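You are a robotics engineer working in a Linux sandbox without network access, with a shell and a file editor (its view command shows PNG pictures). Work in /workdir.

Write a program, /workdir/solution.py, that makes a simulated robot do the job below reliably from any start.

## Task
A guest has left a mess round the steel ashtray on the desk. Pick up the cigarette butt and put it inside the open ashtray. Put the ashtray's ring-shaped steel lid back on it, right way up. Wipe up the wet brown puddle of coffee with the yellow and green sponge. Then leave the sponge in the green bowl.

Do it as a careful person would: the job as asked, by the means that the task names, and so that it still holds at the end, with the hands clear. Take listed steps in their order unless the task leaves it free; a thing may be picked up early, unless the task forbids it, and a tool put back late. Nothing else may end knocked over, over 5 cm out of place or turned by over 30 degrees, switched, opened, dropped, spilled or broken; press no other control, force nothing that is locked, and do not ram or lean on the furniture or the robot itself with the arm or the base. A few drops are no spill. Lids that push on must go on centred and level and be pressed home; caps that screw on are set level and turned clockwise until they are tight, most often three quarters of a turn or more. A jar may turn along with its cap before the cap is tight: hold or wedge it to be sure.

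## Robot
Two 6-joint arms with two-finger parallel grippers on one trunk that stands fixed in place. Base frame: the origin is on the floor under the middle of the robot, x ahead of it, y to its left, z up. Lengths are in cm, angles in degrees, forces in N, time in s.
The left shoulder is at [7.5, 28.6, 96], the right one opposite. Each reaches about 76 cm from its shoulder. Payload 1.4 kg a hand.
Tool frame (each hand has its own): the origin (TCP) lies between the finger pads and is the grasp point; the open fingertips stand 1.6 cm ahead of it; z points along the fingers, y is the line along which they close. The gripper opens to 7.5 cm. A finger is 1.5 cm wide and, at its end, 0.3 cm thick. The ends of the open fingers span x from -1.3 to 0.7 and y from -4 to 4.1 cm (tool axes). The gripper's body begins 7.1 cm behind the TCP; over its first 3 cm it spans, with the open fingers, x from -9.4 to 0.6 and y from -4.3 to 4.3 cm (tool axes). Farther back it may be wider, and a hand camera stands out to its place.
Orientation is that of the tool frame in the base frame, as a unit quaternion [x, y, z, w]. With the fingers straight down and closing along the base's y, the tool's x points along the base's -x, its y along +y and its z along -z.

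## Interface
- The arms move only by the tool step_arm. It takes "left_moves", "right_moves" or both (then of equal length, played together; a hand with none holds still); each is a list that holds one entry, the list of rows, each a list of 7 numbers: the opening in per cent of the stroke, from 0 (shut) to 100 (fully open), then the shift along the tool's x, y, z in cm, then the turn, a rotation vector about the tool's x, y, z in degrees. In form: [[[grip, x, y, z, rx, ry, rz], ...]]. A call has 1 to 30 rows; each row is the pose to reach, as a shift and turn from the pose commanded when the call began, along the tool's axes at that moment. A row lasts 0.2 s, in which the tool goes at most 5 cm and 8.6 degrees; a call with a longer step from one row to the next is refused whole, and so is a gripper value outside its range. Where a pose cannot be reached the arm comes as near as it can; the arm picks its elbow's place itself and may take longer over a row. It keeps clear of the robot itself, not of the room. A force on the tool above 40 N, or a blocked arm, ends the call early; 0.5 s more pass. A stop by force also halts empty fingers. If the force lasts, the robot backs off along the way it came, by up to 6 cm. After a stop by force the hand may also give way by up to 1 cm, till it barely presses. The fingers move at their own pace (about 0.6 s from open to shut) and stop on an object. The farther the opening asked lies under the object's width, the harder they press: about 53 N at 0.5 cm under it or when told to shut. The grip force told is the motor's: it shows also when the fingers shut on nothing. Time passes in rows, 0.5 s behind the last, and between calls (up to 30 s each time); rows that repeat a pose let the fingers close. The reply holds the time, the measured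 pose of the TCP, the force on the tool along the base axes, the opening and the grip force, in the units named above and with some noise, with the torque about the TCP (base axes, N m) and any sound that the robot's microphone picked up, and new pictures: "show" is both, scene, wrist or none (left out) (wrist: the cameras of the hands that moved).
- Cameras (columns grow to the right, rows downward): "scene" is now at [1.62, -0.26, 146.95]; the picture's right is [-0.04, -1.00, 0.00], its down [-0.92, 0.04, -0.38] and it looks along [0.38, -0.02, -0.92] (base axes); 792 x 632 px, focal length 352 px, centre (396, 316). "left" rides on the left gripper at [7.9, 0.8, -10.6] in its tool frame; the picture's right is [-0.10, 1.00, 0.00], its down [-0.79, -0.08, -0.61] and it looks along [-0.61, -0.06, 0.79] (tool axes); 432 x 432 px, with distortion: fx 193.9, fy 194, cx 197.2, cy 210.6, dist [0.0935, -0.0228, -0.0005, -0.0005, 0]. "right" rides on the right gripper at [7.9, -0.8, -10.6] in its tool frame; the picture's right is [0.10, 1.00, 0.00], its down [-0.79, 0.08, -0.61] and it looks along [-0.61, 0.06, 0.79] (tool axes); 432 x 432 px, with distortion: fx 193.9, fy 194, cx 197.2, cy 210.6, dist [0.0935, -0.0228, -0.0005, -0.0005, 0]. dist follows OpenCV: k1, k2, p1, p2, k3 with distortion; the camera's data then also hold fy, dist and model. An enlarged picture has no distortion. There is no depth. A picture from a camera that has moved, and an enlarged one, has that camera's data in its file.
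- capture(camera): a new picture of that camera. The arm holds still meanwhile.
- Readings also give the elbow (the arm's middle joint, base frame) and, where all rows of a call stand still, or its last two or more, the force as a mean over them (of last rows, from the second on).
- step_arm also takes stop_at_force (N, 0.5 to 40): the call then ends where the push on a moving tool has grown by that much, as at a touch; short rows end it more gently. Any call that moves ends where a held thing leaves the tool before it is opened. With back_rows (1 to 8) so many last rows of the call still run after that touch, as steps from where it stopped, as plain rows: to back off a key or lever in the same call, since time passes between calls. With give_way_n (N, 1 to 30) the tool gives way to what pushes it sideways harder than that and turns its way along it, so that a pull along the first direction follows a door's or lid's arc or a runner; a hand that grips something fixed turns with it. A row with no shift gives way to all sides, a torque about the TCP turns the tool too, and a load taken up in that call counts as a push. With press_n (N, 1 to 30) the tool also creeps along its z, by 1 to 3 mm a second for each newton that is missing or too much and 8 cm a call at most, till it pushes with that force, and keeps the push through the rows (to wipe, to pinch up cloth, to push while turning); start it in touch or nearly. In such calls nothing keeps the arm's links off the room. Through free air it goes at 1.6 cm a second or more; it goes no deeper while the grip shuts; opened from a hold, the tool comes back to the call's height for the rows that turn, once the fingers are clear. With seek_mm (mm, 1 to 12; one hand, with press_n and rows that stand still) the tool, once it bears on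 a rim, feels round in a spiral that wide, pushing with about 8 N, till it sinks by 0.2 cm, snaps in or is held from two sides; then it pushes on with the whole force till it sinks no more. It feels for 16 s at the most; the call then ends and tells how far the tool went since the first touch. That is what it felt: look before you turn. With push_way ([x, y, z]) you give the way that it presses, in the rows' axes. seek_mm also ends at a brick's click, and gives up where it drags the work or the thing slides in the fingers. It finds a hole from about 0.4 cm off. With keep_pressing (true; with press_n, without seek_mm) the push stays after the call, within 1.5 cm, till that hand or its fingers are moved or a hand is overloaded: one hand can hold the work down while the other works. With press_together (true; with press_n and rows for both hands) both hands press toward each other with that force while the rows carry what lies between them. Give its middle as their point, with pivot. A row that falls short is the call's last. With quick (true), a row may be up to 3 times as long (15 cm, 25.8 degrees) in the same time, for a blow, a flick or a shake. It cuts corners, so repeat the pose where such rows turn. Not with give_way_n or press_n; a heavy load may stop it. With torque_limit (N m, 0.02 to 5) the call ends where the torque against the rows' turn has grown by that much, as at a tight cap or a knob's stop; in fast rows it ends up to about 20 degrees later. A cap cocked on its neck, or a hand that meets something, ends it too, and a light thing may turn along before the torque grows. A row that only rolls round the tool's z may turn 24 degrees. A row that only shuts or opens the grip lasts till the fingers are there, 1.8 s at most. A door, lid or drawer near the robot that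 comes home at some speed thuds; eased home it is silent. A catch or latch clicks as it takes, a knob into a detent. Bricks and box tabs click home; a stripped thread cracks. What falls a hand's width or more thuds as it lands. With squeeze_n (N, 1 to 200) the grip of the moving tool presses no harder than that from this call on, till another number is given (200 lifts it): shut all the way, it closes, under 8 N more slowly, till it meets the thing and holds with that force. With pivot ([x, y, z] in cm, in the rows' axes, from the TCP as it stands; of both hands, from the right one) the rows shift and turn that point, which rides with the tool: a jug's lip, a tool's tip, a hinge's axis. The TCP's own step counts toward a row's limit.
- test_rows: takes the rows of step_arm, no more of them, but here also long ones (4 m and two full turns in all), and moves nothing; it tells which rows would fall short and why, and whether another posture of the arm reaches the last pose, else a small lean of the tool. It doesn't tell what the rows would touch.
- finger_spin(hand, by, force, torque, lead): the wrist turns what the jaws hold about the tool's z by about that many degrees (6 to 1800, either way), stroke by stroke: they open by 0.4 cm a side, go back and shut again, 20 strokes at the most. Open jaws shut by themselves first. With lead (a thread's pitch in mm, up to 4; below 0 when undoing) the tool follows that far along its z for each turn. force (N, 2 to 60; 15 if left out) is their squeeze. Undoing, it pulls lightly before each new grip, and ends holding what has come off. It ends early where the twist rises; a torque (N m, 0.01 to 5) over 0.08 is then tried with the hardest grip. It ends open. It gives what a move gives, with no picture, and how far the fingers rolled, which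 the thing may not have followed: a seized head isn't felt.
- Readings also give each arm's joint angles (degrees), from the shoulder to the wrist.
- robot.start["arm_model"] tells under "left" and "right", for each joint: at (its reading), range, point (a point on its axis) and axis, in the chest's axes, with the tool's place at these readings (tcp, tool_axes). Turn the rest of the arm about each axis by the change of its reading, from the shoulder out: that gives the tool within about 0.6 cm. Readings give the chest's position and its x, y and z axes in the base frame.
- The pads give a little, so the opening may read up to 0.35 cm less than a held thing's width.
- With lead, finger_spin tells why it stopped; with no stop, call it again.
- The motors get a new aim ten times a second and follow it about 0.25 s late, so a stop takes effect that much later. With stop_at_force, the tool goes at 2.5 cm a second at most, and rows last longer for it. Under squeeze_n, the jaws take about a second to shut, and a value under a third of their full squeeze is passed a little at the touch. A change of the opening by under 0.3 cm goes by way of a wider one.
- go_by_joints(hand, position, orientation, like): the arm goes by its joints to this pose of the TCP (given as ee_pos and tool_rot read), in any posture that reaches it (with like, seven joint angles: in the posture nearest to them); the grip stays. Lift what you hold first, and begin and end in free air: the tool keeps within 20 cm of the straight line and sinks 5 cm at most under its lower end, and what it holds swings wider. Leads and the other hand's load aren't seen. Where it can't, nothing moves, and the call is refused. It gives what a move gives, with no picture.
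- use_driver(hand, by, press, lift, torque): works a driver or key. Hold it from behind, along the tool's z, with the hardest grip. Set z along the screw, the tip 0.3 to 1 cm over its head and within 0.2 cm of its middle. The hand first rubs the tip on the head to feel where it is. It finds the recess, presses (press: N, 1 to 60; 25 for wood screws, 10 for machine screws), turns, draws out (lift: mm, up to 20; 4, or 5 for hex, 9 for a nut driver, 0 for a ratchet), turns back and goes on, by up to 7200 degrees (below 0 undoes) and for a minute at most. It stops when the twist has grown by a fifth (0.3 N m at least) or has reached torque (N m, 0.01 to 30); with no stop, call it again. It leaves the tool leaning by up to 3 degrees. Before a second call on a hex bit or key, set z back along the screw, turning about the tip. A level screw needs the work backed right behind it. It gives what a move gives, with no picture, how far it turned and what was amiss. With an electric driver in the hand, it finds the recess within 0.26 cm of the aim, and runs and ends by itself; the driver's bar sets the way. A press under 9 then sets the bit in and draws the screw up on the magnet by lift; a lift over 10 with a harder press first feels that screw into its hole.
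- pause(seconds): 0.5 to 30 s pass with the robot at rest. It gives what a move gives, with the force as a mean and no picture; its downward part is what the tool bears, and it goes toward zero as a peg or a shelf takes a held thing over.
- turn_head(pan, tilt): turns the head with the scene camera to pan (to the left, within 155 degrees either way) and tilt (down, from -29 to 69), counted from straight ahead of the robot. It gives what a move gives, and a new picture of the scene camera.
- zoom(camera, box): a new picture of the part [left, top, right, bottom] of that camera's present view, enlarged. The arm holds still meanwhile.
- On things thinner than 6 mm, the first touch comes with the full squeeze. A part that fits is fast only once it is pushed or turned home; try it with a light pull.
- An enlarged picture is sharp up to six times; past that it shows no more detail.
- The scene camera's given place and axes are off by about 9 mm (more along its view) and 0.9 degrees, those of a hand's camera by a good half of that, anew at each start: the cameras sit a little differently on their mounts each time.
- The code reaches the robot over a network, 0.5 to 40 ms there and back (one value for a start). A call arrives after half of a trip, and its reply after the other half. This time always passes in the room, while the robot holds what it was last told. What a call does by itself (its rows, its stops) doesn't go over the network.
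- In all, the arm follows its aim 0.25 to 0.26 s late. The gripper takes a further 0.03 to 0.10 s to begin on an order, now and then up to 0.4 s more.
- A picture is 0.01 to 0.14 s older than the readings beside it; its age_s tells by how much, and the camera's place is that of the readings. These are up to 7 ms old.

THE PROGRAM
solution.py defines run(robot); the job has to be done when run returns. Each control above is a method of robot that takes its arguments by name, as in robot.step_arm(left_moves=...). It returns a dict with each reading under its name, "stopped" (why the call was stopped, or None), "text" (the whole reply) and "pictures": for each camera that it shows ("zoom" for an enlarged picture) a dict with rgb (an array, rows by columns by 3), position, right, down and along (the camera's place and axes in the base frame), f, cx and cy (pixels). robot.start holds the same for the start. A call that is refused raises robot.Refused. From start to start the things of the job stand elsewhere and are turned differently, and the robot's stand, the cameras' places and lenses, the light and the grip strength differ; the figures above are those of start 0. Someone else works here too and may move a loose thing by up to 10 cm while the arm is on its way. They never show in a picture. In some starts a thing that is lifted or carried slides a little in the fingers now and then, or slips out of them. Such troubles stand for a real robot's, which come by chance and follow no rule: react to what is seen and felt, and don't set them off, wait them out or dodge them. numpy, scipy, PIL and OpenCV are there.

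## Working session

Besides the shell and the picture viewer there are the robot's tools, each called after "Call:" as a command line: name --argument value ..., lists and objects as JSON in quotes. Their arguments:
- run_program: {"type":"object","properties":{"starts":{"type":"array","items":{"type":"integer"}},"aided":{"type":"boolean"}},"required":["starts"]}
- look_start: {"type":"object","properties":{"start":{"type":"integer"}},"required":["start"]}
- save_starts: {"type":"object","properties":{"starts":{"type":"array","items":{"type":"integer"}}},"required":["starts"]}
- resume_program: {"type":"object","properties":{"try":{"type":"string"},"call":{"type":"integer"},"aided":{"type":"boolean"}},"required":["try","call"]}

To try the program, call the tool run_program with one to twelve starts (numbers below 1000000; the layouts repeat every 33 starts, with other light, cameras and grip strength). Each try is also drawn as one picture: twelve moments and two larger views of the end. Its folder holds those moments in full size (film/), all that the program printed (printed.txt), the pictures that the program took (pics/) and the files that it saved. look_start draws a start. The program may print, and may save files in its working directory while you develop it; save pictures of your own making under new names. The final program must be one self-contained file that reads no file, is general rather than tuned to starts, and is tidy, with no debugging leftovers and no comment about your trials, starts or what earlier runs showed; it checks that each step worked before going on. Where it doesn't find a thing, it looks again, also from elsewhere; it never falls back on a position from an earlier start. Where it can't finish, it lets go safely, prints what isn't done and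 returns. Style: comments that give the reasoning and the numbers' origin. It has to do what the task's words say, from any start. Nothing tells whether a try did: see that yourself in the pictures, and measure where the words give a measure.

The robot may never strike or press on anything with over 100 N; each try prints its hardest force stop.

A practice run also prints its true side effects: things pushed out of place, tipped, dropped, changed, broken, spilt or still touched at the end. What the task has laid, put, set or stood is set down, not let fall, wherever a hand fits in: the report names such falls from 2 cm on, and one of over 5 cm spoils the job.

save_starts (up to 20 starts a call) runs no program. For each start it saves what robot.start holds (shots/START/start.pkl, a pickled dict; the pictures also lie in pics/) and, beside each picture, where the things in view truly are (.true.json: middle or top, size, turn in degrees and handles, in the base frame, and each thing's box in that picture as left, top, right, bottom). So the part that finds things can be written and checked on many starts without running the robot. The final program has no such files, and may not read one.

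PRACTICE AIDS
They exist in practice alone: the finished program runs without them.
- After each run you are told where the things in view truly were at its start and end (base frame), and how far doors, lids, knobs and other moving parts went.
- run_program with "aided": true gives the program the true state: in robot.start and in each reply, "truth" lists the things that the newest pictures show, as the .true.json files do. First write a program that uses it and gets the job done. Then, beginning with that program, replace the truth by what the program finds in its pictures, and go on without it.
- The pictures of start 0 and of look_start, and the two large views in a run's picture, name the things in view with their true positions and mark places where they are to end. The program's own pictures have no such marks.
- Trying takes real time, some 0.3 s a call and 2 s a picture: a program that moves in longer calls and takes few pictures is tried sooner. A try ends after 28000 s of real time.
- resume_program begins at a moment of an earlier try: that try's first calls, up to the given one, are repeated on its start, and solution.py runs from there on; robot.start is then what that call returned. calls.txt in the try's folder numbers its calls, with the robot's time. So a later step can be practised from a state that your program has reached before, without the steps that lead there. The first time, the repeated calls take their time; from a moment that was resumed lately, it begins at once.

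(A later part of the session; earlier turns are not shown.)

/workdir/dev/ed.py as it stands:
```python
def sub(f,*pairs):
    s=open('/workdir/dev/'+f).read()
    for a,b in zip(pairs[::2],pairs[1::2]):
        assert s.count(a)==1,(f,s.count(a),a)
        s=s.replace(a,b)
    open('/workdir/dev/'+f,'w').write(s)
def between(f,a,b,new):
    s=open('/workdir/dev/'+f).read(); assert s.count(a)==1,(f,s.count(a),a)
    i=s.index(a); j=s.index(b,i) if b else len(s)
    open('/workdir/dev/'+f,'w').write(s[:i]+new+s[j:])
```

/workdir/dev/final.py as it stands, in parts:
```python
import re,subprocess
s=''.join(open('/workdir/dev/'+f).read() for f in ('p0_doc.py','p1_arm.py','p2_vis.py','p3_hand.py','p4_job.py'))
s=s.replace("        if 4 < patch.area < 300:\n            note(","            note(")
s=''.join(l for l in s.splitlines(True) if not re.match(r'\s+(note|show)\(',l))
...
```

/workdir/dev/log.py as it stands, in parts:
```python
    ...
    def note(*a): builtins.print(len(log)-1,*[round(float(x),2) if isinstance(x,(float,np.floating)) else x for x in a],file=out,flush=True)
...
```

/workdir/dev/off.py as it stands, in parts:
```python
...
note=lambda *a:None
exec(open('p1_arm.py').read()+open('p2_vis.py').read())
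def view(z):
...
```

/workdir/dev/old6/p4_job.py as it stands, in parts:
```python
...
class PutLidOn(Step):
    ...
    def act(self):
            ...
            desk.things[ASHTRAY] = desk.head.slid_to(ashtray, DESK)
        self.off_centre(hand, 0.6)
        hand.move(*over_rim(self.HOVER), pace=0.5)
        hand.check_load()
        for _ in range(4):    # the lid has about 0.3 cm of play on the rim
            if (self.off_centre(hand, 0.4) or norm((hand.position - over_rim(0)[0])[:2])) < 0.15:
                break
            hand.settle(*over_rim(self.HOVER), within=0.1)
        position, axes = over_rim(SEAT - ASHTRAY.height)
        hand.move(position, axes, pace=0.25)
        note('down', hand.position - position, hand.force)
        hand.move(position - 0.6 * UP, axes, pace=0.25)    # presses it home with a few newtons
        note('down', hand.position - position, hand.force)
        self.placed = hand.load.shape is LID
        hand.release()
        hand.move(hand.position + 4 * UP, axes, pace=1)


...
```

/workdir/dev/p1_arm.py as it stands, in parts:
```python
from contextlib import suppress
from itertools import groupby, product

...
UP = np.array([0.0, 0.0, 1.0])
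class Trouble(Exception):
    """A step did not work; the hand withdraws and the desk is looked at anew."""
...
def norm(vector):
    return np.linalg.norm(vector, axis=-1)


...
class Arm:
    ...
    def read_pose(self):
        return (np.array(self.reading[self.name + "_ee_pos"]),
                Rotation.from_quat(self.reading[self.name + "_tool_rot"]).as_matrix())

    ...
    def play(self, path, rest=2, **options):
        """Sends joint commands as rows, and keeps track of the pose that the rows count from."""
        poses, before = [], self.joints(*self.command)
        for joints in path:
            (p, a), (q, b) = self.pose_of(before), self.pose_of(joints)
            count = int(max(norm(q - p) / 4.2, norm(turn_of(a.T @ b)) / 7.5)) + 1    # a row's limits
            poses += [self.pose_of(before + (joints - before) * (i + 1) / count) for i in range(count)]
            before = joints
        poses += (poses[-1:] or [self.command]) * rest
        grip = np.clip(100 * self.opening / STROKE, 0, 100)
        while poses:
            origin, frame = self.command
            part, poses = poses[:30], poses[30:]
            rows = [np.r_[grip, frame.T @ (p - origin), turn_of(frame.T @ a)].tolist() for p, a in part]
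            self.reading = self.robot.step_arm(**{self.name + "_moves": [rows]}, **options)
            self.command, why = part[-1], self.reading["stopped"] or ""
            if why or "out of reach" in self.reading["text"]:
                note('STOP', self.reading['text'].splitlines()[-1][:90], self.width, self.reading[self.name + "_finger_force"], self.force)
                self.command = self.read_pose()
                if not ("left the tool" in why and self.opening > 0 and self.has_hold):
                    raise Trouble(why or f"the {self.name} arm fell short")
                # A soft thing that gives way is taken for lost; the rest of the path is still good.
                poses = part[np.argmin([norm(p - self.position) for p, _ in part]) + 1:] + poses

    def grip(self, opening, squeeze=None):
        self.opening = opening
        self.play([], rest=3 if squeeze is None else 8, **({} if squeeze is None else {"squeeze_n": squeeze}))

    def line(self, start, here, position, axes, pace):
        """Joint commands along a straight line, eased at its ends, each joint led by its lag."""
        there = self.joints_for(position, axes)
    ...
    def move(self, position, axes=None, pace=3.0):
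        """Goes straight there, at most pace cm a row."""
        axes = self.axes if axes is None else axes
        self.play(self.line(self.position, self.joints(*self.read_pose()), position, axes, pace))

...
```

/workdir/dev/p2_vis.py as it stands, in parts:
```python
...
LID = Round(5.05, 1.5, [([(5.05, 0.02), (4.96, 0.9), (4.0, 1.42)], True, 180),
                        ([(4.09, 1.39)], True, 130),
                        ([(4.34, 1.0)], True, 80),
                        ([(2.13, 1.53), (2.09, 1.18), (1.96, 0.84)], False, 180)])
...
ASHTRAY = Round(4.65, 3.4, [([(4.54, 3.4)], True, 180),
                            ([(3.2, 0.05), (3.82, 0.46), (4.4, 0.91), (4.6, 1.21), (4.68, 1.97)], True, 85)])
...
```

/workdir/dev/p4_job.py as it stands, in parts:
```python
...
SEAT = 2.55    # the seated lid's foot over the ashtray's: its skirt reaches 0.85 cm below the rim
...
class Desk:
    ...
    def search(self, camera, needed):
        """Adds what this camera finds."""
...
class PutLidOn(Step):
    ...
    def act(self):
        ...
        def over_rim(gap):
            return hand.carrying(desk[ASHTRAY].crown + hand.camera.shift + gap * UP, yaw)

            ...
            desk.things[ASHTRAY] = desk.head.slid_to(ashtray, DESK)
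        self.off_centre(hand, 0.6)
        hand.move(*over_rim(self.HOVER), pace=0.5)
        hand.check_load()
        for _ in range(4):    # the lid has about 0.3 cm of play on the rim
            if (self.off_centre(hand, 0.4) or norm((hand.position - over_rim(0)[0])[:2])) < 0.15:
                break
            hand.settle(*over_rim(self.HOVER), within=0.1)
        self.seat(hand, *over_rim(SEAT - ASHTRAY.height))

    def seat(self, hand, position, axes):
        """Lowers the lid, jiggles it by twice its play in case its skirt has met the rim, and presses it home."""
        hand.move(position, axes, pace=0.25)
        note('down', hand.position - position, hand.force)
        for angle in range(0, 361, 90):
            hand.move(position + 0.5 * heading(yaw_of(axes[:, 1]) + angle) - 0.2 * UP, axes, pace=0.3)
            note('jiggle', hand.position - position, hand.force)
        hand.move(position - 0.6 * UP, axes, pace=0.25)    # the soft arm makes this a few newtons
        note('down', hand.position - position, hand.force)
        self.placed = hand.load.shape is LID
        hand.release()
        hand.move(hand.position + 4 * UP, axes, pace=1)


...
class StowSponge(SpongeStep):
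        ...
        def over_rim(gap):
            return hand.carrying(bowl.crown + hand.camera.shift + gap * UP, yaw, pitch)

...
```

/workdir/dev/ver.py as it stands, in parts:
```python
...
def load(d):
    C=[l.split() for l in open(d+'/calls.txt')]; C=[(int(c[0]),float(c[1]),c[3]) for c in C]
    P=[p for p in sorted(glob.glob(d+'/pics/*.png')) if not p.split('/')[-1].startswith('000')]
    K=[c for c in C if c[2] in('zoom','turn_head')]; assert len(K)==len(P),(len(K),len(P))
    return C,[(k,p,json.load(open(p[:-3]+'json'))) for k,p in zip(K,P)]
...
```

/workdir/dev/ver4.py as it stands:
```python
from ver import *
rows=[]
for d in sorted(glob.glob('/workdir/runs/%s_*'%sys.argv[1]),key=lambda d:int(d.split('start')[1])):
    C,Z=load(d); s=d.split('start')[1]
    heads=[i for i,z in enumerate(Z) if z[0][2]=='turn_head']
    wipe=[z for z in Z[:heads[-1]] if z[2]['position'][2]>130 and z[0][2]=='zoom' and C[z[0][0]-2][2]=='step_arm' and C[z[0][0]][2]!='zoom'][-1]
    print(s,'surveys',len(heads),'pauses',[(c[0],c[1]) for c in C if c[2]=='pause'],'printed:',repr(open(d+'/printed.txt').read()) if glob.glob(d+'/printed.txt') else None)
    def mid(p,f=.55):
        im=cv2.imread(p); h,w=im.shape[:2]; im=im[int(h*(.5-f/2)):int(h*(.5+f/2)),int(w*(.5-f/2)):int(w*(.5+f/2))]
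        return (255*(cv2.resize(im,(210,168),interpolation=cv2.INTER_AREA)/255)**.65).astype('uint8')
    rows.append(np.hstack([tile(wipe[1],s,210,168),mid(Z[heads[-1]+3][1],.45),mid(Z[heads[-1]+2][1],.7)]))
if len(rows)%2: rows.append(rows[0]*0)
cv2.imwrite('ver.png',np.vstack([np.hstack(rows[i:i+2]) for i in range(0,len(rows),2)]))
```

```bash
cd /workdir/dev; python3 cmd.py_ | cut -c1-260; grep -l "out of reach" ../runs/*/calls.txt | head; head -c 1500 ../runs/043_start24/calls.txt
```

```text
209 11 row1 [0.   0.43 0.16 0.28 0.1  0.59 0.  ] meas-cmd [-0.04 -0.06  0.73] [ 0.15 -0.28 -0.03] [14.4, 27.9, 0.0, 114.6, 16.2, 88.8, -5.1] []
210 6 row1 [ 0.    0.04  0.08 -0.28  0.11  0.01  0.1 ] meas-cmd [ 0.17 -0.37  0.93] [-0.25 -0.4  -0.11] [14.9, 27.9, 0.0, 114.5, 16.2, 89.5, -4.7] []
211 6 row1 [ 0.    0.02 -0.45 -0.64  0.11 -0.11 -0.09] meas-cmd [0.63 0.15 0.84] [ 0.09 -1.03 -0.36] [14.4, 27.5, 0.0, 115.4, 15.0, 89.0, -5.0] []
212 6 row1 [ 0.   -0.9  -0.2  -0.26  0.16 -0.61  0.16] meas-cmd [-0.16  0.25  0.73] [ 0.18 -0.71 -0.35] [14.1, 27.8, 0.0, 114.8, 15.6, 88.7, -5.2] []
213 6 row1 [ 0.   -0.35  0.35 -0.39  0.29 -0.53  0.32] meas-cmd [ 0.06 -0.05  0.73] [ 0.24 -0.79 -0.05] [14.5, 28.8, 0.0, 113.2, 16.0, 89.0, -5.0] []
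214 7 row1 [ 0.    0.03  0.07 -0.54  0.09 -0.63  0.09] meas-cmd [ 0.94 -0.16  0.78] [-0.01 -2.11 -0.35] [15.0, 28.0, 0.0, 114.8, 14.0, 89.8, -4.5] []
215 9 row1 [ 0.   -0.5  -0.48 -0.11  0.49 -0.9   0.03] meas-cmd [0.95 0.15 1.31] [ 0.28 -2.79 -0.74] [14.5, 28.1, 0.0, 114.8, 13.9, 89.3, -4.8] []
216 6 row1 [77.33  0.    0.    0.    0.    0.    0.  ] meas-cmd [0.98 0.21 1.43] [ 0.28 -2.93 -0.62] [14.6, 27.9, 0.0, 114.8, 13.9, 89.5, -4.7] ['osture; short by 0.0 cm and 3.0 degrees)']
218 6 row1 [77.33  0.    0.    0.    0.    0.    0.  ] meas-cmd [0.97 0.2  1.42] [ 0.28 -2.93 -0.62] [14.6, 27.9, 0.0, 114.8, 13.9, 89.5, -4.7] []
219 10 row1 [77.33 -0.75 -0.06 -1.03  0.05 -0.6  -0.01] meas-cmd [-0.73 -0.11 -0.73] [-0.07 -2.01 -0.53] [14.7, 18.3, 0.0, 111.0, 27.7, 89.5, -4.7] []
220 12 row1 [77.33  3.62 -0.48 -0.18  1.15  2.86  2.79] meas-cmd [-1.25  0.08 -1.26] [ 0.58 -2.35 -0.72] [-20.9, -14.4, 0.0, 119.6, 72.8, 91.2, -0.9] []
227 17 row1 [77.33  0.42  0.48  2.4   0.53  0.37 -0.24] meas-cmd [-0.54 -0.18 -0.04] [ 0.46 -2.42 -0.65] [16.5, 19.8, 0.0, 115.1, 25.8, 101.1, 28.8] []
229 5 row1 [77.33  1.26 -0.37  1.46  0.16  0.1  -0.17] meas-cmd [-0.57 -0.   -0.01] [ 0.53 -2.19 -0.64] [17.1, 23.1, 0.0, 117.4, 20.6, 101.8, 28.8] []
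190 11 row1 [ 0.   -0.4   0.05  0.1   0.25 -0.56 -0.36] meas-cmd [0.05 0.16 0.96] [ 0.23 -0.41 -0.05] [13.8, 57.4, 0.0, 64.6, 19.3, 88.1, -2.7] []
191 7 row1 [ 0.    0.05  0.27 -0.22  0.04  0.22  0.2 ] meas-cmd [ 0.66 -0.07  1.54] [ 0.18 -1.72  0.09] [14.1, 57.5, 0.0, 64.9, 18.7, 88.5, -2.6] []
192 8 row1 [ 0.   -1.41 -0.36 -1.01  0.06 -1.9  -0.34] meas-cmd [0.81 0.32 0.85] [ 0.23 -1.98  0.01] [13.7, 56.4, 0.0, 67.4, 16.1, 88.1, -3.0] []
193 8 row1 [ 0.   -0.89 -0.06  0.15  0.11 -1.29 -0.26] meas-cmd [0.29 0.53 1.19] [ 0.23 -1.49 -0.  ] [13.5, 57.5, 0.0, 64.9, 18.5, 87.8, -3.1] []
194 6 row1 [ 0.   -0.77  0.54 -0.3   0.17 -0.87 -0.  ] meas-cmd [0.34 0.13 1.17] [ 0.14 -1.52  0.17] [13.9, 58.8, 0.0, 62.4, 19.9, 88.2, -2.9] []
195 8 row1 [ 0.   -1.03  0.17 -0.87  0.12 -1.71 -0.23] meas-cmd [ 0.93 -0.1   0.81] [ 0.08 -1.86  0.16] [14.0, 57.9, 0.0, 64.3, 17.8, 88.3, -2.8] []
196 11 row1 [ 0.   -0.19 -0.41  0.28  0.06 -0.44 -0.29] meas-cmd [1.33 0.42 2.1 ] [ 0.43 -3.47 -0.04] [13.8, 58.0, 0.0, 64.5, 17.4, 88.3, -2.8] []
197 6 row1 [77.33  0.    0.    0.    0.    0.    0.  ] meas-cmd [1.49 0.45 2.34] [ 0.51 -3.98 -0.03] [13.8, 57.8, 0.0, 64.5, 17.1, 88.3, -2.9] ['osture; short by 0.0 cm and 3.0 degrees)']
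199 6 row1 [77.33  0.    0.    0.    0.    0.    0.  ] meas-cmd [1.48 0.45 2.33] [ 0.51 -3.98 -0.03] [13.8, 57.8, 0.0, 64.5, 17.1, 88.3, -2.9] []
200 9 row1 [77.33 -1.11 -0.02 -0.97  0.03 -0.6  -0.02] meas-cmd [-0.69  0.04 -1.28] [ 0.09 -2.3  -0.08] [13.9, 51.4, 0.0, 66.3, 22.9, 88.3, -2.8] []
201 19 row1 [77.33  2.35 -0.16 -0.09  0.56  1.82  0.83] meas-cmd [-0.8  -0.02 -2.54] [-0.08 -3.7  -0.25] [-22.1, -16.1, 0.0, 122.0, 70.8, 89.6, -2.0] []
366 3 row1 [77.33 -0.64 -0.16  0.09  0.93 -0.67  0.11] meas-cmd [-0.09  0.11  0.75] [ 0.67 -4.03  0.08] [25.2, 56.8, 0.0, 63.6, 18.3, 103.9, 12.5] []
367 5 row1 [77.33  3.04 -0.04  0.85 -0.3   0.44 -0.24] meas-cmd [1.36 0.49 1.44] [ 1.33 -6.73 -0.16] [25.5, 56.7, 0.0, 72.0, 7.5, 104.1, 12.4] []
369 8 row1 [0. 0. 0. 0. 0. 0. 0.] meas-cmd [1.08 0.32 1.2 ] [ 1.12 -6.24 -0.36] [25.5, 56.5, 0.0, 72.4, 7.8, 104.2, 12.6] []
371 6 row1 [77.33  0.    0.    0.    0.    0.    0.  ] meas-cmd [1.22 0.27 1.41] [ 1.22 -6.64 -0.56] [25.5, 56.4, 0.0, 72.5, 7.4, 104.3, 12.6] ['osture; short by 0.0 cm and 3.0 degrees)']
1 3.2 s step_arm
2 5.7 s step_arm
3 6.8 s turn_head
4 6.9 s zoom
5 7.5 s zoom
6 8.5 s zoom
7 9.3 s zoom
8 9.7 s zoom
9 9.9 s zoom
10 10.4 s zoom
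11 11.4 s zoom
12 12.1 s zoom
13 12.4 s zoom
14 12.7 s zoom
15 12.7 s zoom
16 16.1 s step_arm
17 17.3 s step_arm
18 17.3 s zoom
19 18.7 s step_arm
20 18.7 s zoom
21 23.3 s step_arm
22 23.3 s zoom
23 26.1 s step_arm
24 26.1 s zoom
25 28.0 s step_arm
26 29.6 s step_arm
27 30.7 s step_arm
28 31.9 s step_arm
29 33.0 s step_arm
30 33.0 s zoom
31 37.3 s step_arm
32 39.0 s step_arm
33 39.1 s zoom
34 41.3 s step_arm
35 44.6 s step_arm
36 44.7 s zoom
37 45.2 s zoom
38 47.5 s step_arm
39 47.6 s zoom
40 47.8 s zoom
41 48.0 s zoom
42 50.6 s step_arm
43 50.7 s zoom
44 51.2 s zoom
45 54.4 s step_arm
46 55.9 s step_arm
47 57.5 s step_arm
48 59.0 s step_arm
49 60.5 s step_arm
50 62.3 s step_arm
51 64.0 s step_arm
52 66.4 s step_arm
53 68.5 s step_arm
54 70.3 s step_arm
55 73.0 s step_arm
56 73.1 s zoom
57 74.1 s turn_head
58 74.2 s zoom
59 74.7 s zoom
60 75.6 s zoom
61 76.3 s zoom
62 80.9 s step_arm
63 80.9 s zoom
64 83.8 s step_arm
65 83.8 s zoom
66 85.7 s step_arm
67 87.3 s step_arm
68 88.4 s step_arm
69 89.6 s step_arm
70 90.7 s step_arm
71 91.8 s step_arm
72 91.9 s zoom
73 96.3 s step_arm
74 98.1 s step_arm
75 98.1 s zoom
76 100.1 s step_arm
77 103.5 s step_arm
78 105.0 s step_arm
79 106.0 s turn_head
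80 106.1 s zoom
81 106.6 s zoom
82 107.3 s zoom
83 107.6 s zoom
84 109.3 s step_arm
85 113.3 s step_arm
86 113.3 s zoom
87 113.8 s zoom
88 115.9 s
```

```bash
cd /workdir/dev; cat > oor.py <<'E'
import pickle,glob,numpy as np,collections
from scipy.spatial.transform import Rotation as R
np.set_printoptions(precision=2,suppress=True,linewidth=200)
C=collections.Counter()
for f in sorted(glob.glob('../runs/*/log.pkl')):
    try: L=pickle.load(open(f,'rb'))
    except Exception as e: continue
    for i,(n,k,r) in enumerate(L):
        if 'out of reach' in r.get('text','') :
            print(f.split('/')[2],i,n,r.get('stopped'),[len(v[0]) for kk,v in k.items() if 'moves' in kk],[l[-200:] for l in r['text'].splitlines() if 'reach' in l])
        if r.get('stopped'): C[r['stopped'][:60]]+=1
print(C)
E
timeout 550 python3 oor.py | cut -c1-330 | tail -40
```

```text
002_start0 18 step_arm None [9] ['right hand out of reach, approached as far as the arm can: row 6 (row 6: joint 4 at its end (1 is at the shoulder); short by 1.0 cm and 3.0 degrees)']
002_start0 19 step_arm None [4] ['right hand out of reach, approached as far as the arm can: row 1 (row 1: joint 4 at its end (1 is at the shoulder); short by 1.6 cm and 5.0 degrees)']
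002_start0 22 step_arm None [6] ['right hand out of reach, approached as far as the arm can: row 2 (row 2: joint 4 at its end (1 is at the shoulder); short by 0.9 cm and 6.0 degrees)']
002_start0 23 step_arm None [5] ['right hand out of reach, approached as far as the arm can: row 2 (row 2: joint 4 at its end (1 is at the shoulder); short by 0.5 cm and 3.0 degrees)']
003_start5 5 step_arm None [12] ['right hand out of reach, approached as far as the arm can: row 10 (row 10: joint 4 at its end (1 is at the shoulder); short by 0.8 cm and 6.0 degrees)']
003_start5 6 step_arm None [3] ['right hand out of reach, approached as far as the arm can: row 1 (row 1: joint 4 at its end (1 is at the shoulder); short by 0.7 cm and 6.0 degrees)']
003_start5 9 step_arm None [3] ['right hand out of reach, approached as far as the arm can: row 1 (row 1: joint 4 at its end (1 is at the shoulder); short by 0.6 cm and 5.0 degrees)']
003_start5 10 step_arm None [3] ['right hand out of reach, approached as far as the arm can: row 1 (row 1: joint 4 at its end (1 is at the shoulder); short by 0.6 cm and 5.0 degrees)']
003_start5 13 step_arm None [3] ['right hand out of reach, approached as far as the arm can: row 1 (row 1: joint 4 at its end (1 is at the shoulder); short by 0.5 cm and 5.0 degrees)']
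003_start5 14 step_arm None [3] ['right hand out of reach, approached as far as the arm can: row 1 (row 1: joint 4 at its end (1 is at the shoulder); short by 0.4 cm and 5.0 degrees)']
003_start5 17 step_arm None [13] ['right hand out of reach, approached as far as the arm can: row 3 (row 3: joint 4 at its end (1 is at the shoulder); short by 0.2 cm and 7.0 degrees)']
003_start5 18 step_arm None [11] ['right hand out of reach, approached as far as the arm can: row 2 (row 2: joint 4 at its end (1 is at the shoulder); short by 0.2 cm and 7.0 degrees)']
003_start5 21 step_arm None [10] ['right hand out of reach, approached as far as the arm can: row 2 (row 2: joint 4 at its end (1 is at the shoulder); short by 0.3 cm and 7.0 degrees)']
003_start5 22 step_arm None [9] ['right hand out of reach, approached as far as the arm can: row 1 (row 1: joint 4 at its end (1 is at the shoulder); short by 0.2 cm and 4.0 degrees)']
043_start207 197 step_arm None [6] ["right hand out of reach, approached as far as the arm can: row 1 (row 1: the arm can't take that pose from this posture; short by 0.0 cm and 3.0 degrees)"]
043_start207 371 step_arm None [6] ["right hand out of reach, approached as far as the arm can: row 1 (row 1: the arm can't take that pose from this posture; short by 0.0 cm and 3.0 degrees)"]
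043_start24 216 step_arm None [6] ["right hand out of reach, approached as far as the arm can: row 1 (row 1: the arm can't take that pose from this posture; short by 0.0 cm and 3.0 degrees)"]
Counter({'stopped in row 6 (right hand): the held thing left the tool;': 33, 'stopped in row 2 (left hand): the held thing left the tool; ': 12, 'stopped in row 3 (left hand): the held thing left the tool; ': 12, 'stopped in row 5 (right hand): the held thing left the tool;': 11, 'stopped in row 5 (left hand): the held thing lef
```

```bash
cd /workdir/dev; cat > oor2.py <<'E'
import pickle,numpy as np,sys
from scipy.spatial.transform import Rotation as R
np.set_printoptions(precision=2,suppress=True,linewidth=200)
def trace(run,rng,h='right'):
    L=pickle.load(open(f'../runs/{run}/log.pkl','rb'))
    pose=lambda r:(np.array(r[h+'_ee_pos']),R.from_quat(r[h+'_tool_rot']))
    p,a=pose(L[0][2]); p2,a2=p,a
    for i,(n,k,r) in enumerate(L):
        if n=='go_by_joints': print(i,'gbj',k, r['text'][-200:]); p,a=np.array(k['position']),R.from_quat(k['orientation']); p2,a2=p,a
        if n=='step_arm' and h+'_moves' in k:
            rows=np.array(k[h+'_moves'][0]); row=rows[-1]; p,a=p+a.apply(row[1:4]),a*R.from_rotvec(row[4:],degrees=True)
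            p2,a2=p2+a2.apply(row[1:4]),a2*R.from_rotvec(row[4:],degrees=True)
            q,b=pose(r)
            if i in rng: print(i,len(rows),'last',rows[-1],'keep',q-p,(b*a.inv()).as_rotvec(degrees=True),'reset',q-p2,(b*a2.inv()).as_rotvec(degrees=True),[l[60:68]+l[-32:] for l in r['text'].splitlines() if 'reach' in l], r['t'])
            if r['stopped']: p,a=pose(r)
            if r['stopped'] or 'out of reach' in r['text']: p2,a2=pose(r)
trace('002_start0',range(15,30))
trace('003_start5',range(3,26))
E
python3 oor2.py | cut -c1-280
```

```text
15 1 last [100.    -0.18  -0.11  -0.88   0.58  -1.92  -0.67] keep [-0.12 -0.18 -0.37] [-0.63  0.78 -0.45] reset [-0.12 -0.18 -0.37] [-0.63  0.78 -0.45] [] 12.7
18 9 last [100.    -0.34 -21.53  -4.89   0.     0.12  60.1 ] keep [-5.75  4.34 -1.27] [ 0.4 -5.  22.6] reset [-5.75  4.34 -1.27] [ 0.4 -5.  22.6] ['ow 6 (roshort by 1.0 cm and 3.0 degrees)'] 14.5
19 4 last [100.    -3.41  -6.45  -0.41   1.15   5.65  23.07] keep [-9.37 10.59 -2.87] [ 1.47 -9.38 45.18] reset [-5.78  4.44 -1.97] [ 0.92 -4.27 22.61] ['ow 1 (roshort by 1.6 cm and 5.0 degrees)'] 15.2
22 6 last [100.    -0.7   -5.17   2.08  -1.35   4.2  -37.36] keep [-6.81 15.11 -0.76] [  0.78 -14.86  13.51] reset [-1.74  3.94  2.13] [  3.97  -4.55 -31.45] ['ow 2 (roshort by 0.9 cm and 6.0 degrees)'] 16.2
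23 5 last [100.     0.57  -4.28   2.11  -1.95   5.71 -31.45] keep [-6.93 17.89  0.7 ] [ -0.03 -18.08  -8.82] reset [-1.67  2.52  1.27] [  2.46  -3.11 -22.14] ['ow 2 (roshort by 0.5 cm and 3.0 degrees)'] 17.2
26 5 last [100.     8.38  -0.47  -0.29   4.55 -25.8   17.41] keep [-9.42 18.08 -0.39] [ -2.16 -13.69  -8.01] reset [-1.36 -0.71  0.74] [-1.88  4.53  0.49] [] 18.8
27 2 last [100.     0.21   0.2    4.03   0.06  -4.9    0.54] keep [-8.39 17.64  0.37] [ -2.01 -14.16  -8.22] reset [-1.66 -0.99  1.19] [-1.73  4.06  0.31] [] 19.7
29 6 last [100.     8.44  10.92  -6.61 -16.36  -4.41 -25.38] keep [-8.63 19.77 -3.86] [ -2.22 -13.46  -9.04] reset [-1.88 -1.    1.34] [-1.77  4.76 -0.53] [] 21.5
4 10 last [100.    -9.98  23.05  -2.1  -17.88 -48.06 -38.16] keep [-0.12 -0.12  0.33] [ 0.32  0.05 -0.35] reset [-0.12 -0.12  0.33] [ 0.32  0.05 -0.35] [] 8.3
5 12 last [100.   -11.01   1.16  -1.72  -0.54 -69.68  -0.37] keep [-0.34 -0.36 -0.52] [-2.02  5.44 -0.12] reset [-0.34 -0.36 -0.52] [-2.02  5.44 -0.12] ['ow 10 (rshort by 0.8 cm and 6.0 degrees)'] 10.8
6 3 last [100.    -0.68   0.05   0.62   0.32  -5.87   0.08] keep [-0.51 -0.44 -1.32] [-4.16 10.6   0.15] reset [-0.26 -0.11 -0.77] [-2.12  5.17  0.28] ['ow 1 (roshort by 0.7 cm and 6.0 degrees)'] 11.6
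9 3 last [ 0.   -0.58  0.01  0.58  0.31 -5.59 -0.03] keep [-0.66 -0.47 -2.09] [-6.32 15.61  0.31] reset [-0.29 -0.09 -0.73] [-2.15  5.01  0.18] ['ow 1 (roshort by 0.6 cm and 5.0 degrees)'] 12.9
10 3 last [ 0.   -0.54 -0.02  0.58  0.26 -5.44  0.09] keep [-0.75 -0.46 -2.78] [-8.45 20.45  0.46] reset [-0.3  -0.08 -0.63] [-2.12  4.85  0.17] ['ow 1 (roshort by 0.6 cm and 5.0 degrees)'] 13.7
13 3 last [40.   -0.44 -0.04  0.54  0.27 -5.29  0.12] keep [-0.77 -0.44 -3.34] [-10.5   25.05   0.71] reset [-0.26 -0.08 -0.49] [-2.02  4.61  0.27] ['ow 1 (roshort by 0.5 cm and 5.0 degrees)'] 15.0
14 3 last [40.   -0.33 -0.02  0.45  0.35 -5.03  0.06] keep [-0.78 -0.35 -3.8 ] [-12.55  29.65   0.96] reset [-0.24 -0.01 -0.4 ] [-2.02  4.61  0.27] ['ow 1 (roshort by 0.4 cm and 5.0 degrees)'] 15.7
17 13 last [ 40.    -0.27  -0.08   0.37   3.59  -4.06 -74.89] keep [-0.79 -0.24 -3.85] [29.62 45.93 44.32] reset [-0.24  0.01  0.01] [49.45 23.33 28.8 ] ['ow 3 (roshort by 0.2 cm and 7.0 degrees)'] 16.9
18 11 last [ 40.     0.12  -0.07   0.19   3.29  -3.28 -61.62] keep [-0.93 -0.12 -3.67] [69.58 55.02 82.25] reset [-0.28  0.02  0.38] [43.88 21.   25.31] ['ow 2 (roshort by 0.2 cm and 7.0 degrees)'] 17.8
21 10 last [  0.     0.47   0.05   0.06   3.11  -3.25 -54.65] keep [-0.79  0.26 -3.8 ] [107.49  57.   114.23] reset [-0.24 -0.01  0.45] [38.53 18.91 21.73] ['ow 2 (roshort by 0.3 cm and 7.0 degrees)'] 18.8
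22 9 last [  0.     0.48   0.16   0.01   3.02  -3.46 -47.89] keep [-0.36  0.43 -3.95] [-104.49  -36.51 -101.77] reset [-0.19 -0.05  0.56] [35.59 17.84 20.09] ['ow 1 (roshort by 0.2 cm and 4.0 degrees)'] 19.6
25 11 last [100.     6.72   2.63  -9.55 -18.15  63.78  26.72] keep [ 5.44 -1.99 -8.9 ] [-104.01  -36.99 -102.46] reset [-0.05  0.02  0.17] [-0.17 -0.71  0.05] [] 22.4
```

```bash
cd /workdir/dev; cat > oor3.py <<'E'
import pickle,glob,numpy as np,sys
from scipy.spatial.transform import Rotation as R
np.set_printoptions(precision=2,suppress=True,linewidth=200)
for f in sorted(glob.glob('../runs/0[234]*/log.pkl')):
    L=pickle.load(open(f,'rb'))
    for h in ('left','right'):
        pose=lambda r:(np.array(r[h+'_ee_pos']),R.from_quat(r[h+'_tool_rot']))
        p,a=pose(L[0][2]); ns=0; out={}
        for i,(n,k,r) in enumerate(L):
            if n=='go_by_joints' and k['hand']==h: p,a=np.array(k['position']),R.from_quat(k['orientation'])
            if n=='step_arm' and h+'_moves' in k:
                row=np.array(k[h+'_moves'][0])[-1]; p,a=p+a.apply(row[1:4]),a*R.from_rotvec(row[4:],degrees=True)
                q,b=pose(r)
                if r['stopped']: p,a=pose(r); ns+=1
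                elif abs(q[2]-98)<2 and q[0]<28: out[ns]=(q-p,(b*a.inv()).as_rotvec(degrees=True))
        if ns and len(out)>1: print(f.split('/')[2],h,' | '.join('%d %s %.1f'%(k,v[0],np.linalg.norm(v[1])) for k,v in list(out.items())[:4]))
E
timeout 550 python3 oor3.py | cut -c1-200 | tail -45
```

```text
020_start38 left 0 [-0.1  -0.04 -0.11] 0.5 | 1 [-0.02 -0.14 -0.34] 1.0
021_start50 right 0 [ 0.27  0.04 -0.1 ] 0.5 | 1 [ 0.42 -0.14 -0.03] 0.6
023_start66 right 0 [-0.02 -0.19  0.11] 0.5 | 1 [-0.07 -0.02 -0.15] 0.5 | 2 [ 0.21  0.02 -0.08] 0.4
023_start67 right 0 [-0.11  0.19 -0.09] 0.6 | 1 [ 0.29 -0.05 -0.03] 0.5
023_start69 right 0 [ 0.    0.03 -0.14] 0.5 | 1 [-0.12 -0.01  0.01] 0.5 | 2 [-0.25 -0.1  -0.22] 0.1 | 3 [ 0.04 -0.29 -0.01] 0.4
023_start70 left 0 [-0.15  0.07 -0.14] 0.3 | 1 [-0.03 -0.04 -0.16] 0.4
023_start71 left 0 [-0.41 -0.16 -0.06] 0.7 | 1 [-0.03 -0.29 -0.11] 0.7 | 2 [ 0.01 -0.27 -0.21] 0.9
023_start71 right 0 [-0.06  0.19 -0.09] 0.2 | 1 [ 0.03  0.21 -0.28] 0.2 | 2 [-0.07 -0.03 -0.25] 0.5 | 3 [-0.14 -0.01 -0.37] 0.7
024_start69 left 0 [-0.34 -0.14 -0.15] 0.6 | 1 [-0.37 -0.1  -0.21] 0.5
024_start69 right 0 [-0.08  0.07 -0.17] 0.4 | 1 [-0.28  0.08 -0.21] 0.2 | 2 [-0.19 -0.1  -0.14] 0.5 | 3 [-0.15  0.15 -0.07] 0.2
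025_start69 right 1 [-0.01  0.15 -0.32] 0.5 | 2 [-0.12 -0.08 -0.34] 0.5 | 3 [ 0.01 -0.04  0.03] 0.4 | 4 [ 0.04 -0.09 -0.34] 0.5
026_start67 left 0 [-0.2  -0.26 -0.26] 0.1 | 1 [-0.13 -0.38 -0.04] 0.7 | 2 [ 0.09  0.05 -0.21] 0.7
026_start67 right 0 [ 0.02  0.23 -0.15] 0.7 | 1 [ 0.19  0.1  -0.01] 0.3
026_start69 right 0 [-0.12 -0.25 -0.18] 0.8 | 1 [ 0.25 -0.06 -0.22] 0.4
026_start70 left 0 [-0.01 -0.03 -0.32] 0.6 | 1 [-0.02  0.01 -0.35] 0.3 | 2 [ 0.04  0.16 -0.13] 0.5 | 3 [ 0.22 -0.   -0.86] 0.3
026_start71 left 0 [-0.22 -0.03 -0.13] 0.7 | 1 [ 0.17 -0.6  -0.39] 0.8
026_start71 right 0 [-0.05  0.11 -0.14] 0.3 | 1 [ 0.1   0.12 -0.06] 0.7
029_start73 left 0 [-0.41  0.09 -0.1 ] 0.7 | 2 [ 0.42  0.22 -0.07] 0.4
029_start73 right 0 [-0.15  0.1  -0.24] 0.3 | 1 [-0.18  0.11 -0.31] 0.9
029_start77 right 0 [ 0.24 -0.05 -0.04] 0.4 | 1 [ 0.3  -0.06 -0.2 ] 0.6
030_start100 right 0 [ 0.28  0.02 -0.06] 0.3 | 1 [ 0.16  0.17 -0.2 ] 0.4
030_start101 right 0 [ 0.33  0.05 -0.02] 0.2 | 1 [-0.1   0.1  -0.36] 0.3 | 2 [ 0.31 -0.11 -0.22] 0.1
030_start104 left 0 [-0.12 -0.16  0.12] 0.7 | 1 [-0.32 -0.02 -0.07] 0.4
030_start85 left 0 [-0.33 -0.09 -0.05] 0.6 | 1 [ 0.05  0.18 -0.04] 0.4
030_start99 right 0 [ 0.21 -0.05  0.1 ] 0.2 | 1 [ 0.2  -0.03 -0.17] 0.6
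031_start105 right 0 [-0.09  0.07 -0.05] 0.2 | 1 [ 0.11 -0.12 -0.29] 0.5
031_start107 right 0 [ 0.24 -0.12 -0.07] 0.4 | 1 [ 0.26 -0.06  0.22] 0.3
031_start110 right 0 [ 0.23  0.   -0.  ] 0.4 | 1 [ 0.36  0.06 -0.24] 0.3
032_start118 left 0 [-0.34 -0.17 -0.13] 0.3 | 1 [-0.06 -0.21 -0.15] 0.6
032_start133 left 0 [-0.09 -0.31 -0.14] 0.5 | 3 [-0.14 -0.07 -0.26] 0.9
034_start53 left 0 [-0.3  -0.18 -0.09] 0.7 | 1 [ 0.33  0.26 -0.17] 0.4
034_start55 left 0 [-0.33 -0.18 -0.04] 0.8 | 3 [-0.06 -0.16 -0.27] 0.3 | 5 [ 0.34 -0.16 -0.07] 0.3
037_start27 left 0 [-0.31 -0.16 -0.23] 0.5 | 1 [-0.   -0.02 -0.35] 1.0
037_start57 right 0 [ 0.1   0.16 -0.25] 0.8 | 1 [ 0.26  0.15 -0.2 ] 0.7
037_start60 left 0 [-0.29 -0.21 -0.06] 0.7 | 1 [-0.13 -0.14 -0.4 ] 1.2
```

```bash
cd /workdir/dev; mkdir -p old7; cp p?_*.py old7/; cat > e7.py <<'E'
from ed import *
sub('p1_arm.py','from contextlib import suppress\n','import re\nfrom contextlib import suppress\n')
between('p1_arm.py','            self.command, why = part[-1], self.reading["stopped"] or ""','    def grip(self','''            self.command, why = part[-1], self.reading["stopped"]
            short = re.search(r"out of reach.*?row (\\d+).*?short by ([\\d.]+) cm", self.reading["text"])
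            if why:
                note('STOP', self.reading['text'].splitlines()[-1][:90], self.width, self.reading[self.name + "_finger_force"], self.force)
                self.command = self.read_pose()
                if not ("left the tool" in why and self.opening > 0 and self.has_hold):
                    raise Trouble(why)
                # A soft thing that gives way is taken for lost; the rest of the path is still good.
                poses = part[np.argmin([norm(p - self.position) for p, _ in part]) + 1:] + poses
            elif short:    # the robot now counts from as much of that row as it could do
                aim, (position, axes) = part[int(short[1]) - 1][0], self.read_pose()
                self.command = aim + (position - aim) * min(1, float(short[2]) / max(norm(position - aim), 0.01)), axes
                raise Trouble(f"the {self.name} arm fell short")

''')
between('p4_job.py','        self.seat(hand, *over_rim(SEAT - ASHTRAY.height))','        self.placed = hand.load.shape is LID','''        position, axes = over_rim(SEAT - ASHTRAY.height)
        hand.move(position, axes, pace=0.25)
        note('down', hand.position - position, hand.force)
        hand.move(position - 0.6 * UP, axes, pace=0.25)    # presses it home with a few newtons
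        note('down', hand.position - position, hand.force)
''')
E
python3 e7.py; diff old6/p4_job.py p4_job.py; diff old6/p1_arm.py p1_arm.py; grep -n "TROUBLE\|RESULT\|STOP" ../runs/04[0-3]*/notes.txt | cut -c1-170 | head -90
```

```text
296c296,298
<             yield cost + (aside / 90) ** 2, axes
---
>             # Beside the low edge of a leaning lid, the desk stops the outer finger short of the skirt.
>             short = DESK - (position + axes @ finger(FINGER_TIP, opening, -np.sign(grasp[1])))[2]
>             yield cost + (aside / 90) ** 2 + (max(0, short) / 0.12) ** 2, axes
0a1
> import re
174,175c175,177
<             self.command, why = part[-1], self.reading["stopped"] or ""
<             if why or "out of reach" in self.reading["text"]:
---
>             self.command, why = part[-1], self.reading["stopped"]
>             short = re.search(r"out of reach.*?row (\d+).*?short by ([\d.]+) cm", self.reading["text"])
>             if why:
179c181
<                     raise Trouble(why or f"the {self.name} arm fell short")
---
>                     raise Trouble(why)
181a184,187
>             elif short:    # the robot now counts from as much of that row as it could do
>                 aim, (position, axes) = part[int(short[1]) - 1][0], self.read_pose()
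>                 self.command = aim + (position - aim) * min(1, float(short[2]) / max(norm(position - aim), 0.01)), axes
>                 raise Trouble(f"the {self.name} arm fell short")
../runs/043_start200/notes.txt:61:58 RESULT 1 0.4 143 lid [0.  0.  1.6] 0 moved [0.1 0.  0. ]
../runs/043_start200/notes.txt:109:113 RESULT 0 0.4 143 lid [0.  0.1 1.6] 0 moved [ 0.  -0.1  0. ]
../runs/043_start200/notes.txt:165:171 RESULT 1 0.4 128 lid [0.1 0.1 1.6] 0 moved [0.2 0.1 0. ]
../runs/043_start200/notes.txt:220:231 RESULT 1 0.4 221 lid [0.  0.1 1.6] 0 moved [ 0.4 -0.3  0. ]
../runs/043_start200/notes.txt:272:283 RESULT 1 0.4 202 lid [0.  0.  1.6] 0 moved [-0.2  0.   0. ]
../runs/043_start200/notes.txt:323:334 RESULT 1 0 258 lid [0.2 0.  1.6] 0 moved [ 0.1 -0.1  0. ]
../runs/043_start207/notes.txt:63:60 RESULT 1 0.4 189 lid [-0.1 -0.1  1.6] 0 moved [ 0.  -0.1  0. ]
../runs/043_start207/notes.txt:116:135 RESULT 0 0.4 189 lid [0.  0.  1.6] 0 moved [-0.1 -0.3  0. ]
../runs/043_start207/notes.txt:174:197 STOP head pan, tilt: [0.0, 55.0] 5.74 0.0 [ 1.08  0.16 -0.28]
../runs/043_start207/notes.txt:175:197 TROUBLE the right arm fell short
../runs/043_start207/notes.txt:176:202 RESULT 1 0.4 9 lid [0.7 0.2 2.1] 8 moved [-1.1 -0.3  0. ]
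../runs/043_start207/notes.txt:194:220 TROUBLE a thing seems to have been moved
../runs/043_start207/notes.txt:212:240 TROUBLE the fingers did not get hold
../runs/043_start207/notes.txt:233:268 TROUBLE the fingers did not get round the lid's ring
../runs/043_start207/notes.txt:245:283 TROUBLE a thing seems to have been moved
../runs/043_start207/notes.txt:263:305 TROUBLE the fingers did not get hold
../runs/043_start207/notes.txt:281:326 TROUBLE a thing seems to have been moved
../runs/043_start207/notes.txt:282:331 RESULT 1 0.4 301 lid [0.6 0.4 2.1] 8 moved [2.9 1.8 0. ]
../runs/043_start207/notes.txt:300:347 TROUBLE the fingers did not get hold
../runs/043_start207/notes.txt:320:369 TROUBLE the fingers did not get hold
../runs/043_start207/notes.txt:321:371 STOP head pan, tilt: [0.0, 55.0] 5.79 0.0 [-0.49 -0.04 -0.04]
../runs/043_start24/notes.txt:59:56 RESULT 1 0.4 71 lid [0.  0.1 1.6] 0 moved [0.2 0.5 0. ]
../runs/043_start24/notes.txt:104:103 RESULT 0 0.4 71 lid [0.  0.1 1.6] 0 moved [0.4 0.  0. ]
../runs/043_start24/notes.txt:158:164 RESULT 1 0.4 199 lid [ 0.1 -0.1  1.6] 0 moved [ 0.2 -0.2  0. ]
../runs/043_start24/notes.txt:208:216 STOP head pan, tilt: [0.0, 55.0] 5.82 0.0 [1.55 0.19 0.29]
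../runs/043_start24/notes.txt:209:216 TROUBLE the right arm fell short
../runs/043_start24/notes.txt:210:221 RESULT 1 0.4 17 lid [ 0.1 -0.1  1.6] 0 moved [1. 0. 0.]
../runs/043_start24/notes.txt:226:234 TROUBLE the fingers did not get round the lid's ring
../runs/043_start24/notes.txt:242:251 TROUBLE the fingers did not get round the lid's ring
../runs/043_start24/notes.txt:297:333 RESULT 1 0.4 142 lid [ 0.2 -0.5  2.1] 7 moved [  1.2 -11.7   0. ]
../runs/043_start24/notes.txt:314:348 TROUBLE the fingers did not get round the lid's ring
../runs/043_start24/notes.txt:363:413 RESULT 1 0 129 lid [-0.1 -0.1  1.6] 0 moved [ 1.2 -9.4  0. ]
../runs/043_start64/notes.txt:61:58 RESULT 1 0.4 26 lid [0.2 0.  1.6] 0 moved [0.6 0.1 0. ]
../runs/043_start64/notes.txt:104:103 RESULT 0 0.4 26 lid [0.1 0.1 1.6] 0 moved [ 0.1 -0.1  0. ]
../runs/043_start64/notes.txt:156:155 RESULT 1 0.4 342 lid [0.1 0.1 1.6] 0 moved [ 0.5 -0.2  0. ]
../runs/043_start64/notes.txt:209:215 RESULT 1 0.4 268 lid [0.  0.1 1.6] 0 moved [ 0.  -0.5  0. ]
../runs/043_start64/notes.txt:260:266 RESULT 1 0.4 171 lid [-0.1  0.1  1.6] 0 moved [-0.4  0.   0. ]
../runs/043_start64/notes.txt:314:325 RESULT 1 0 276 lid [-0.1  0.1  1.6] 0 moved [-0.4 -0.3  0. ]
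../runs/043_start86/notes.txt:64:65 RESULT 1 0.4 205 lid [ 0.1 -0.1  1.6] 0 moved [-0.2  0.   0. ]
../runs/043_start86/notes.txt:113:120 RESULT 0 0.4 205 lid [-0.1  0.2  1.6] 0 moved [ 0.1 -0.3  0. ]
../runs/043_start86/notes.txt:168:175 RESULT 1 0.4 317 lid [0.1 0.  1.6] 0 moved [ 0.5 -0.1  0. ]
../runs/043_start86/notes.txt:227:252 RESULT 1 0.4 311 lid [0.1 0.  1.6] 0 moved [ 0.8 -0.5  0. ]
../runs/043_start86/notes.txt:279:304 RESULT 1 0.4 107 lid [0.  0.  1.6] 0 moved [0.9 0.1 0. ]
../runs/043_start86/notes.txt:333:360 RESULT 1 0 48 lid [0.1 0.1 1.6] 0 moved [0.3 0.  0. ]
```

```bash
cd /workdir/dev; python3 ver4.py 039 | cut -c1-200
```

```text
198 surveys 6 pauses [(24, 21.7)] printed: ''
199 surveys 5 pauses [] printed: ''
200 surveys 18 pauses [(134, 173.3), (161, 205.9), (195, 253.2), (222, 287.9), (249, 322.9), (275, 357.2), (302, 392.0), (328, 423.6), (354, 454.5), (379, 484.8), (405, 516.1), (430, 547.0)] printed: 
201 surveys 7 pauses [(67, 79.2), (136, 171.8)] printed: ''
202 surveys 5 pauses [] printed: ''
203 surveys 5 pauses [] printed: ''
204 surveys 5 pauses [] printed: ''
205 surveys 5 pauses [] printed: ''
206 surveys 6 pauses [(63, 73.9)] printed: ''
207 surveys 10 pauses [(79, 100.2), (106, 143.1), (130, 180.9)] printed: ''
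208 surveys 5 pauses [] printed: ''
209 surveys 5 pauses [] printed: ''
```

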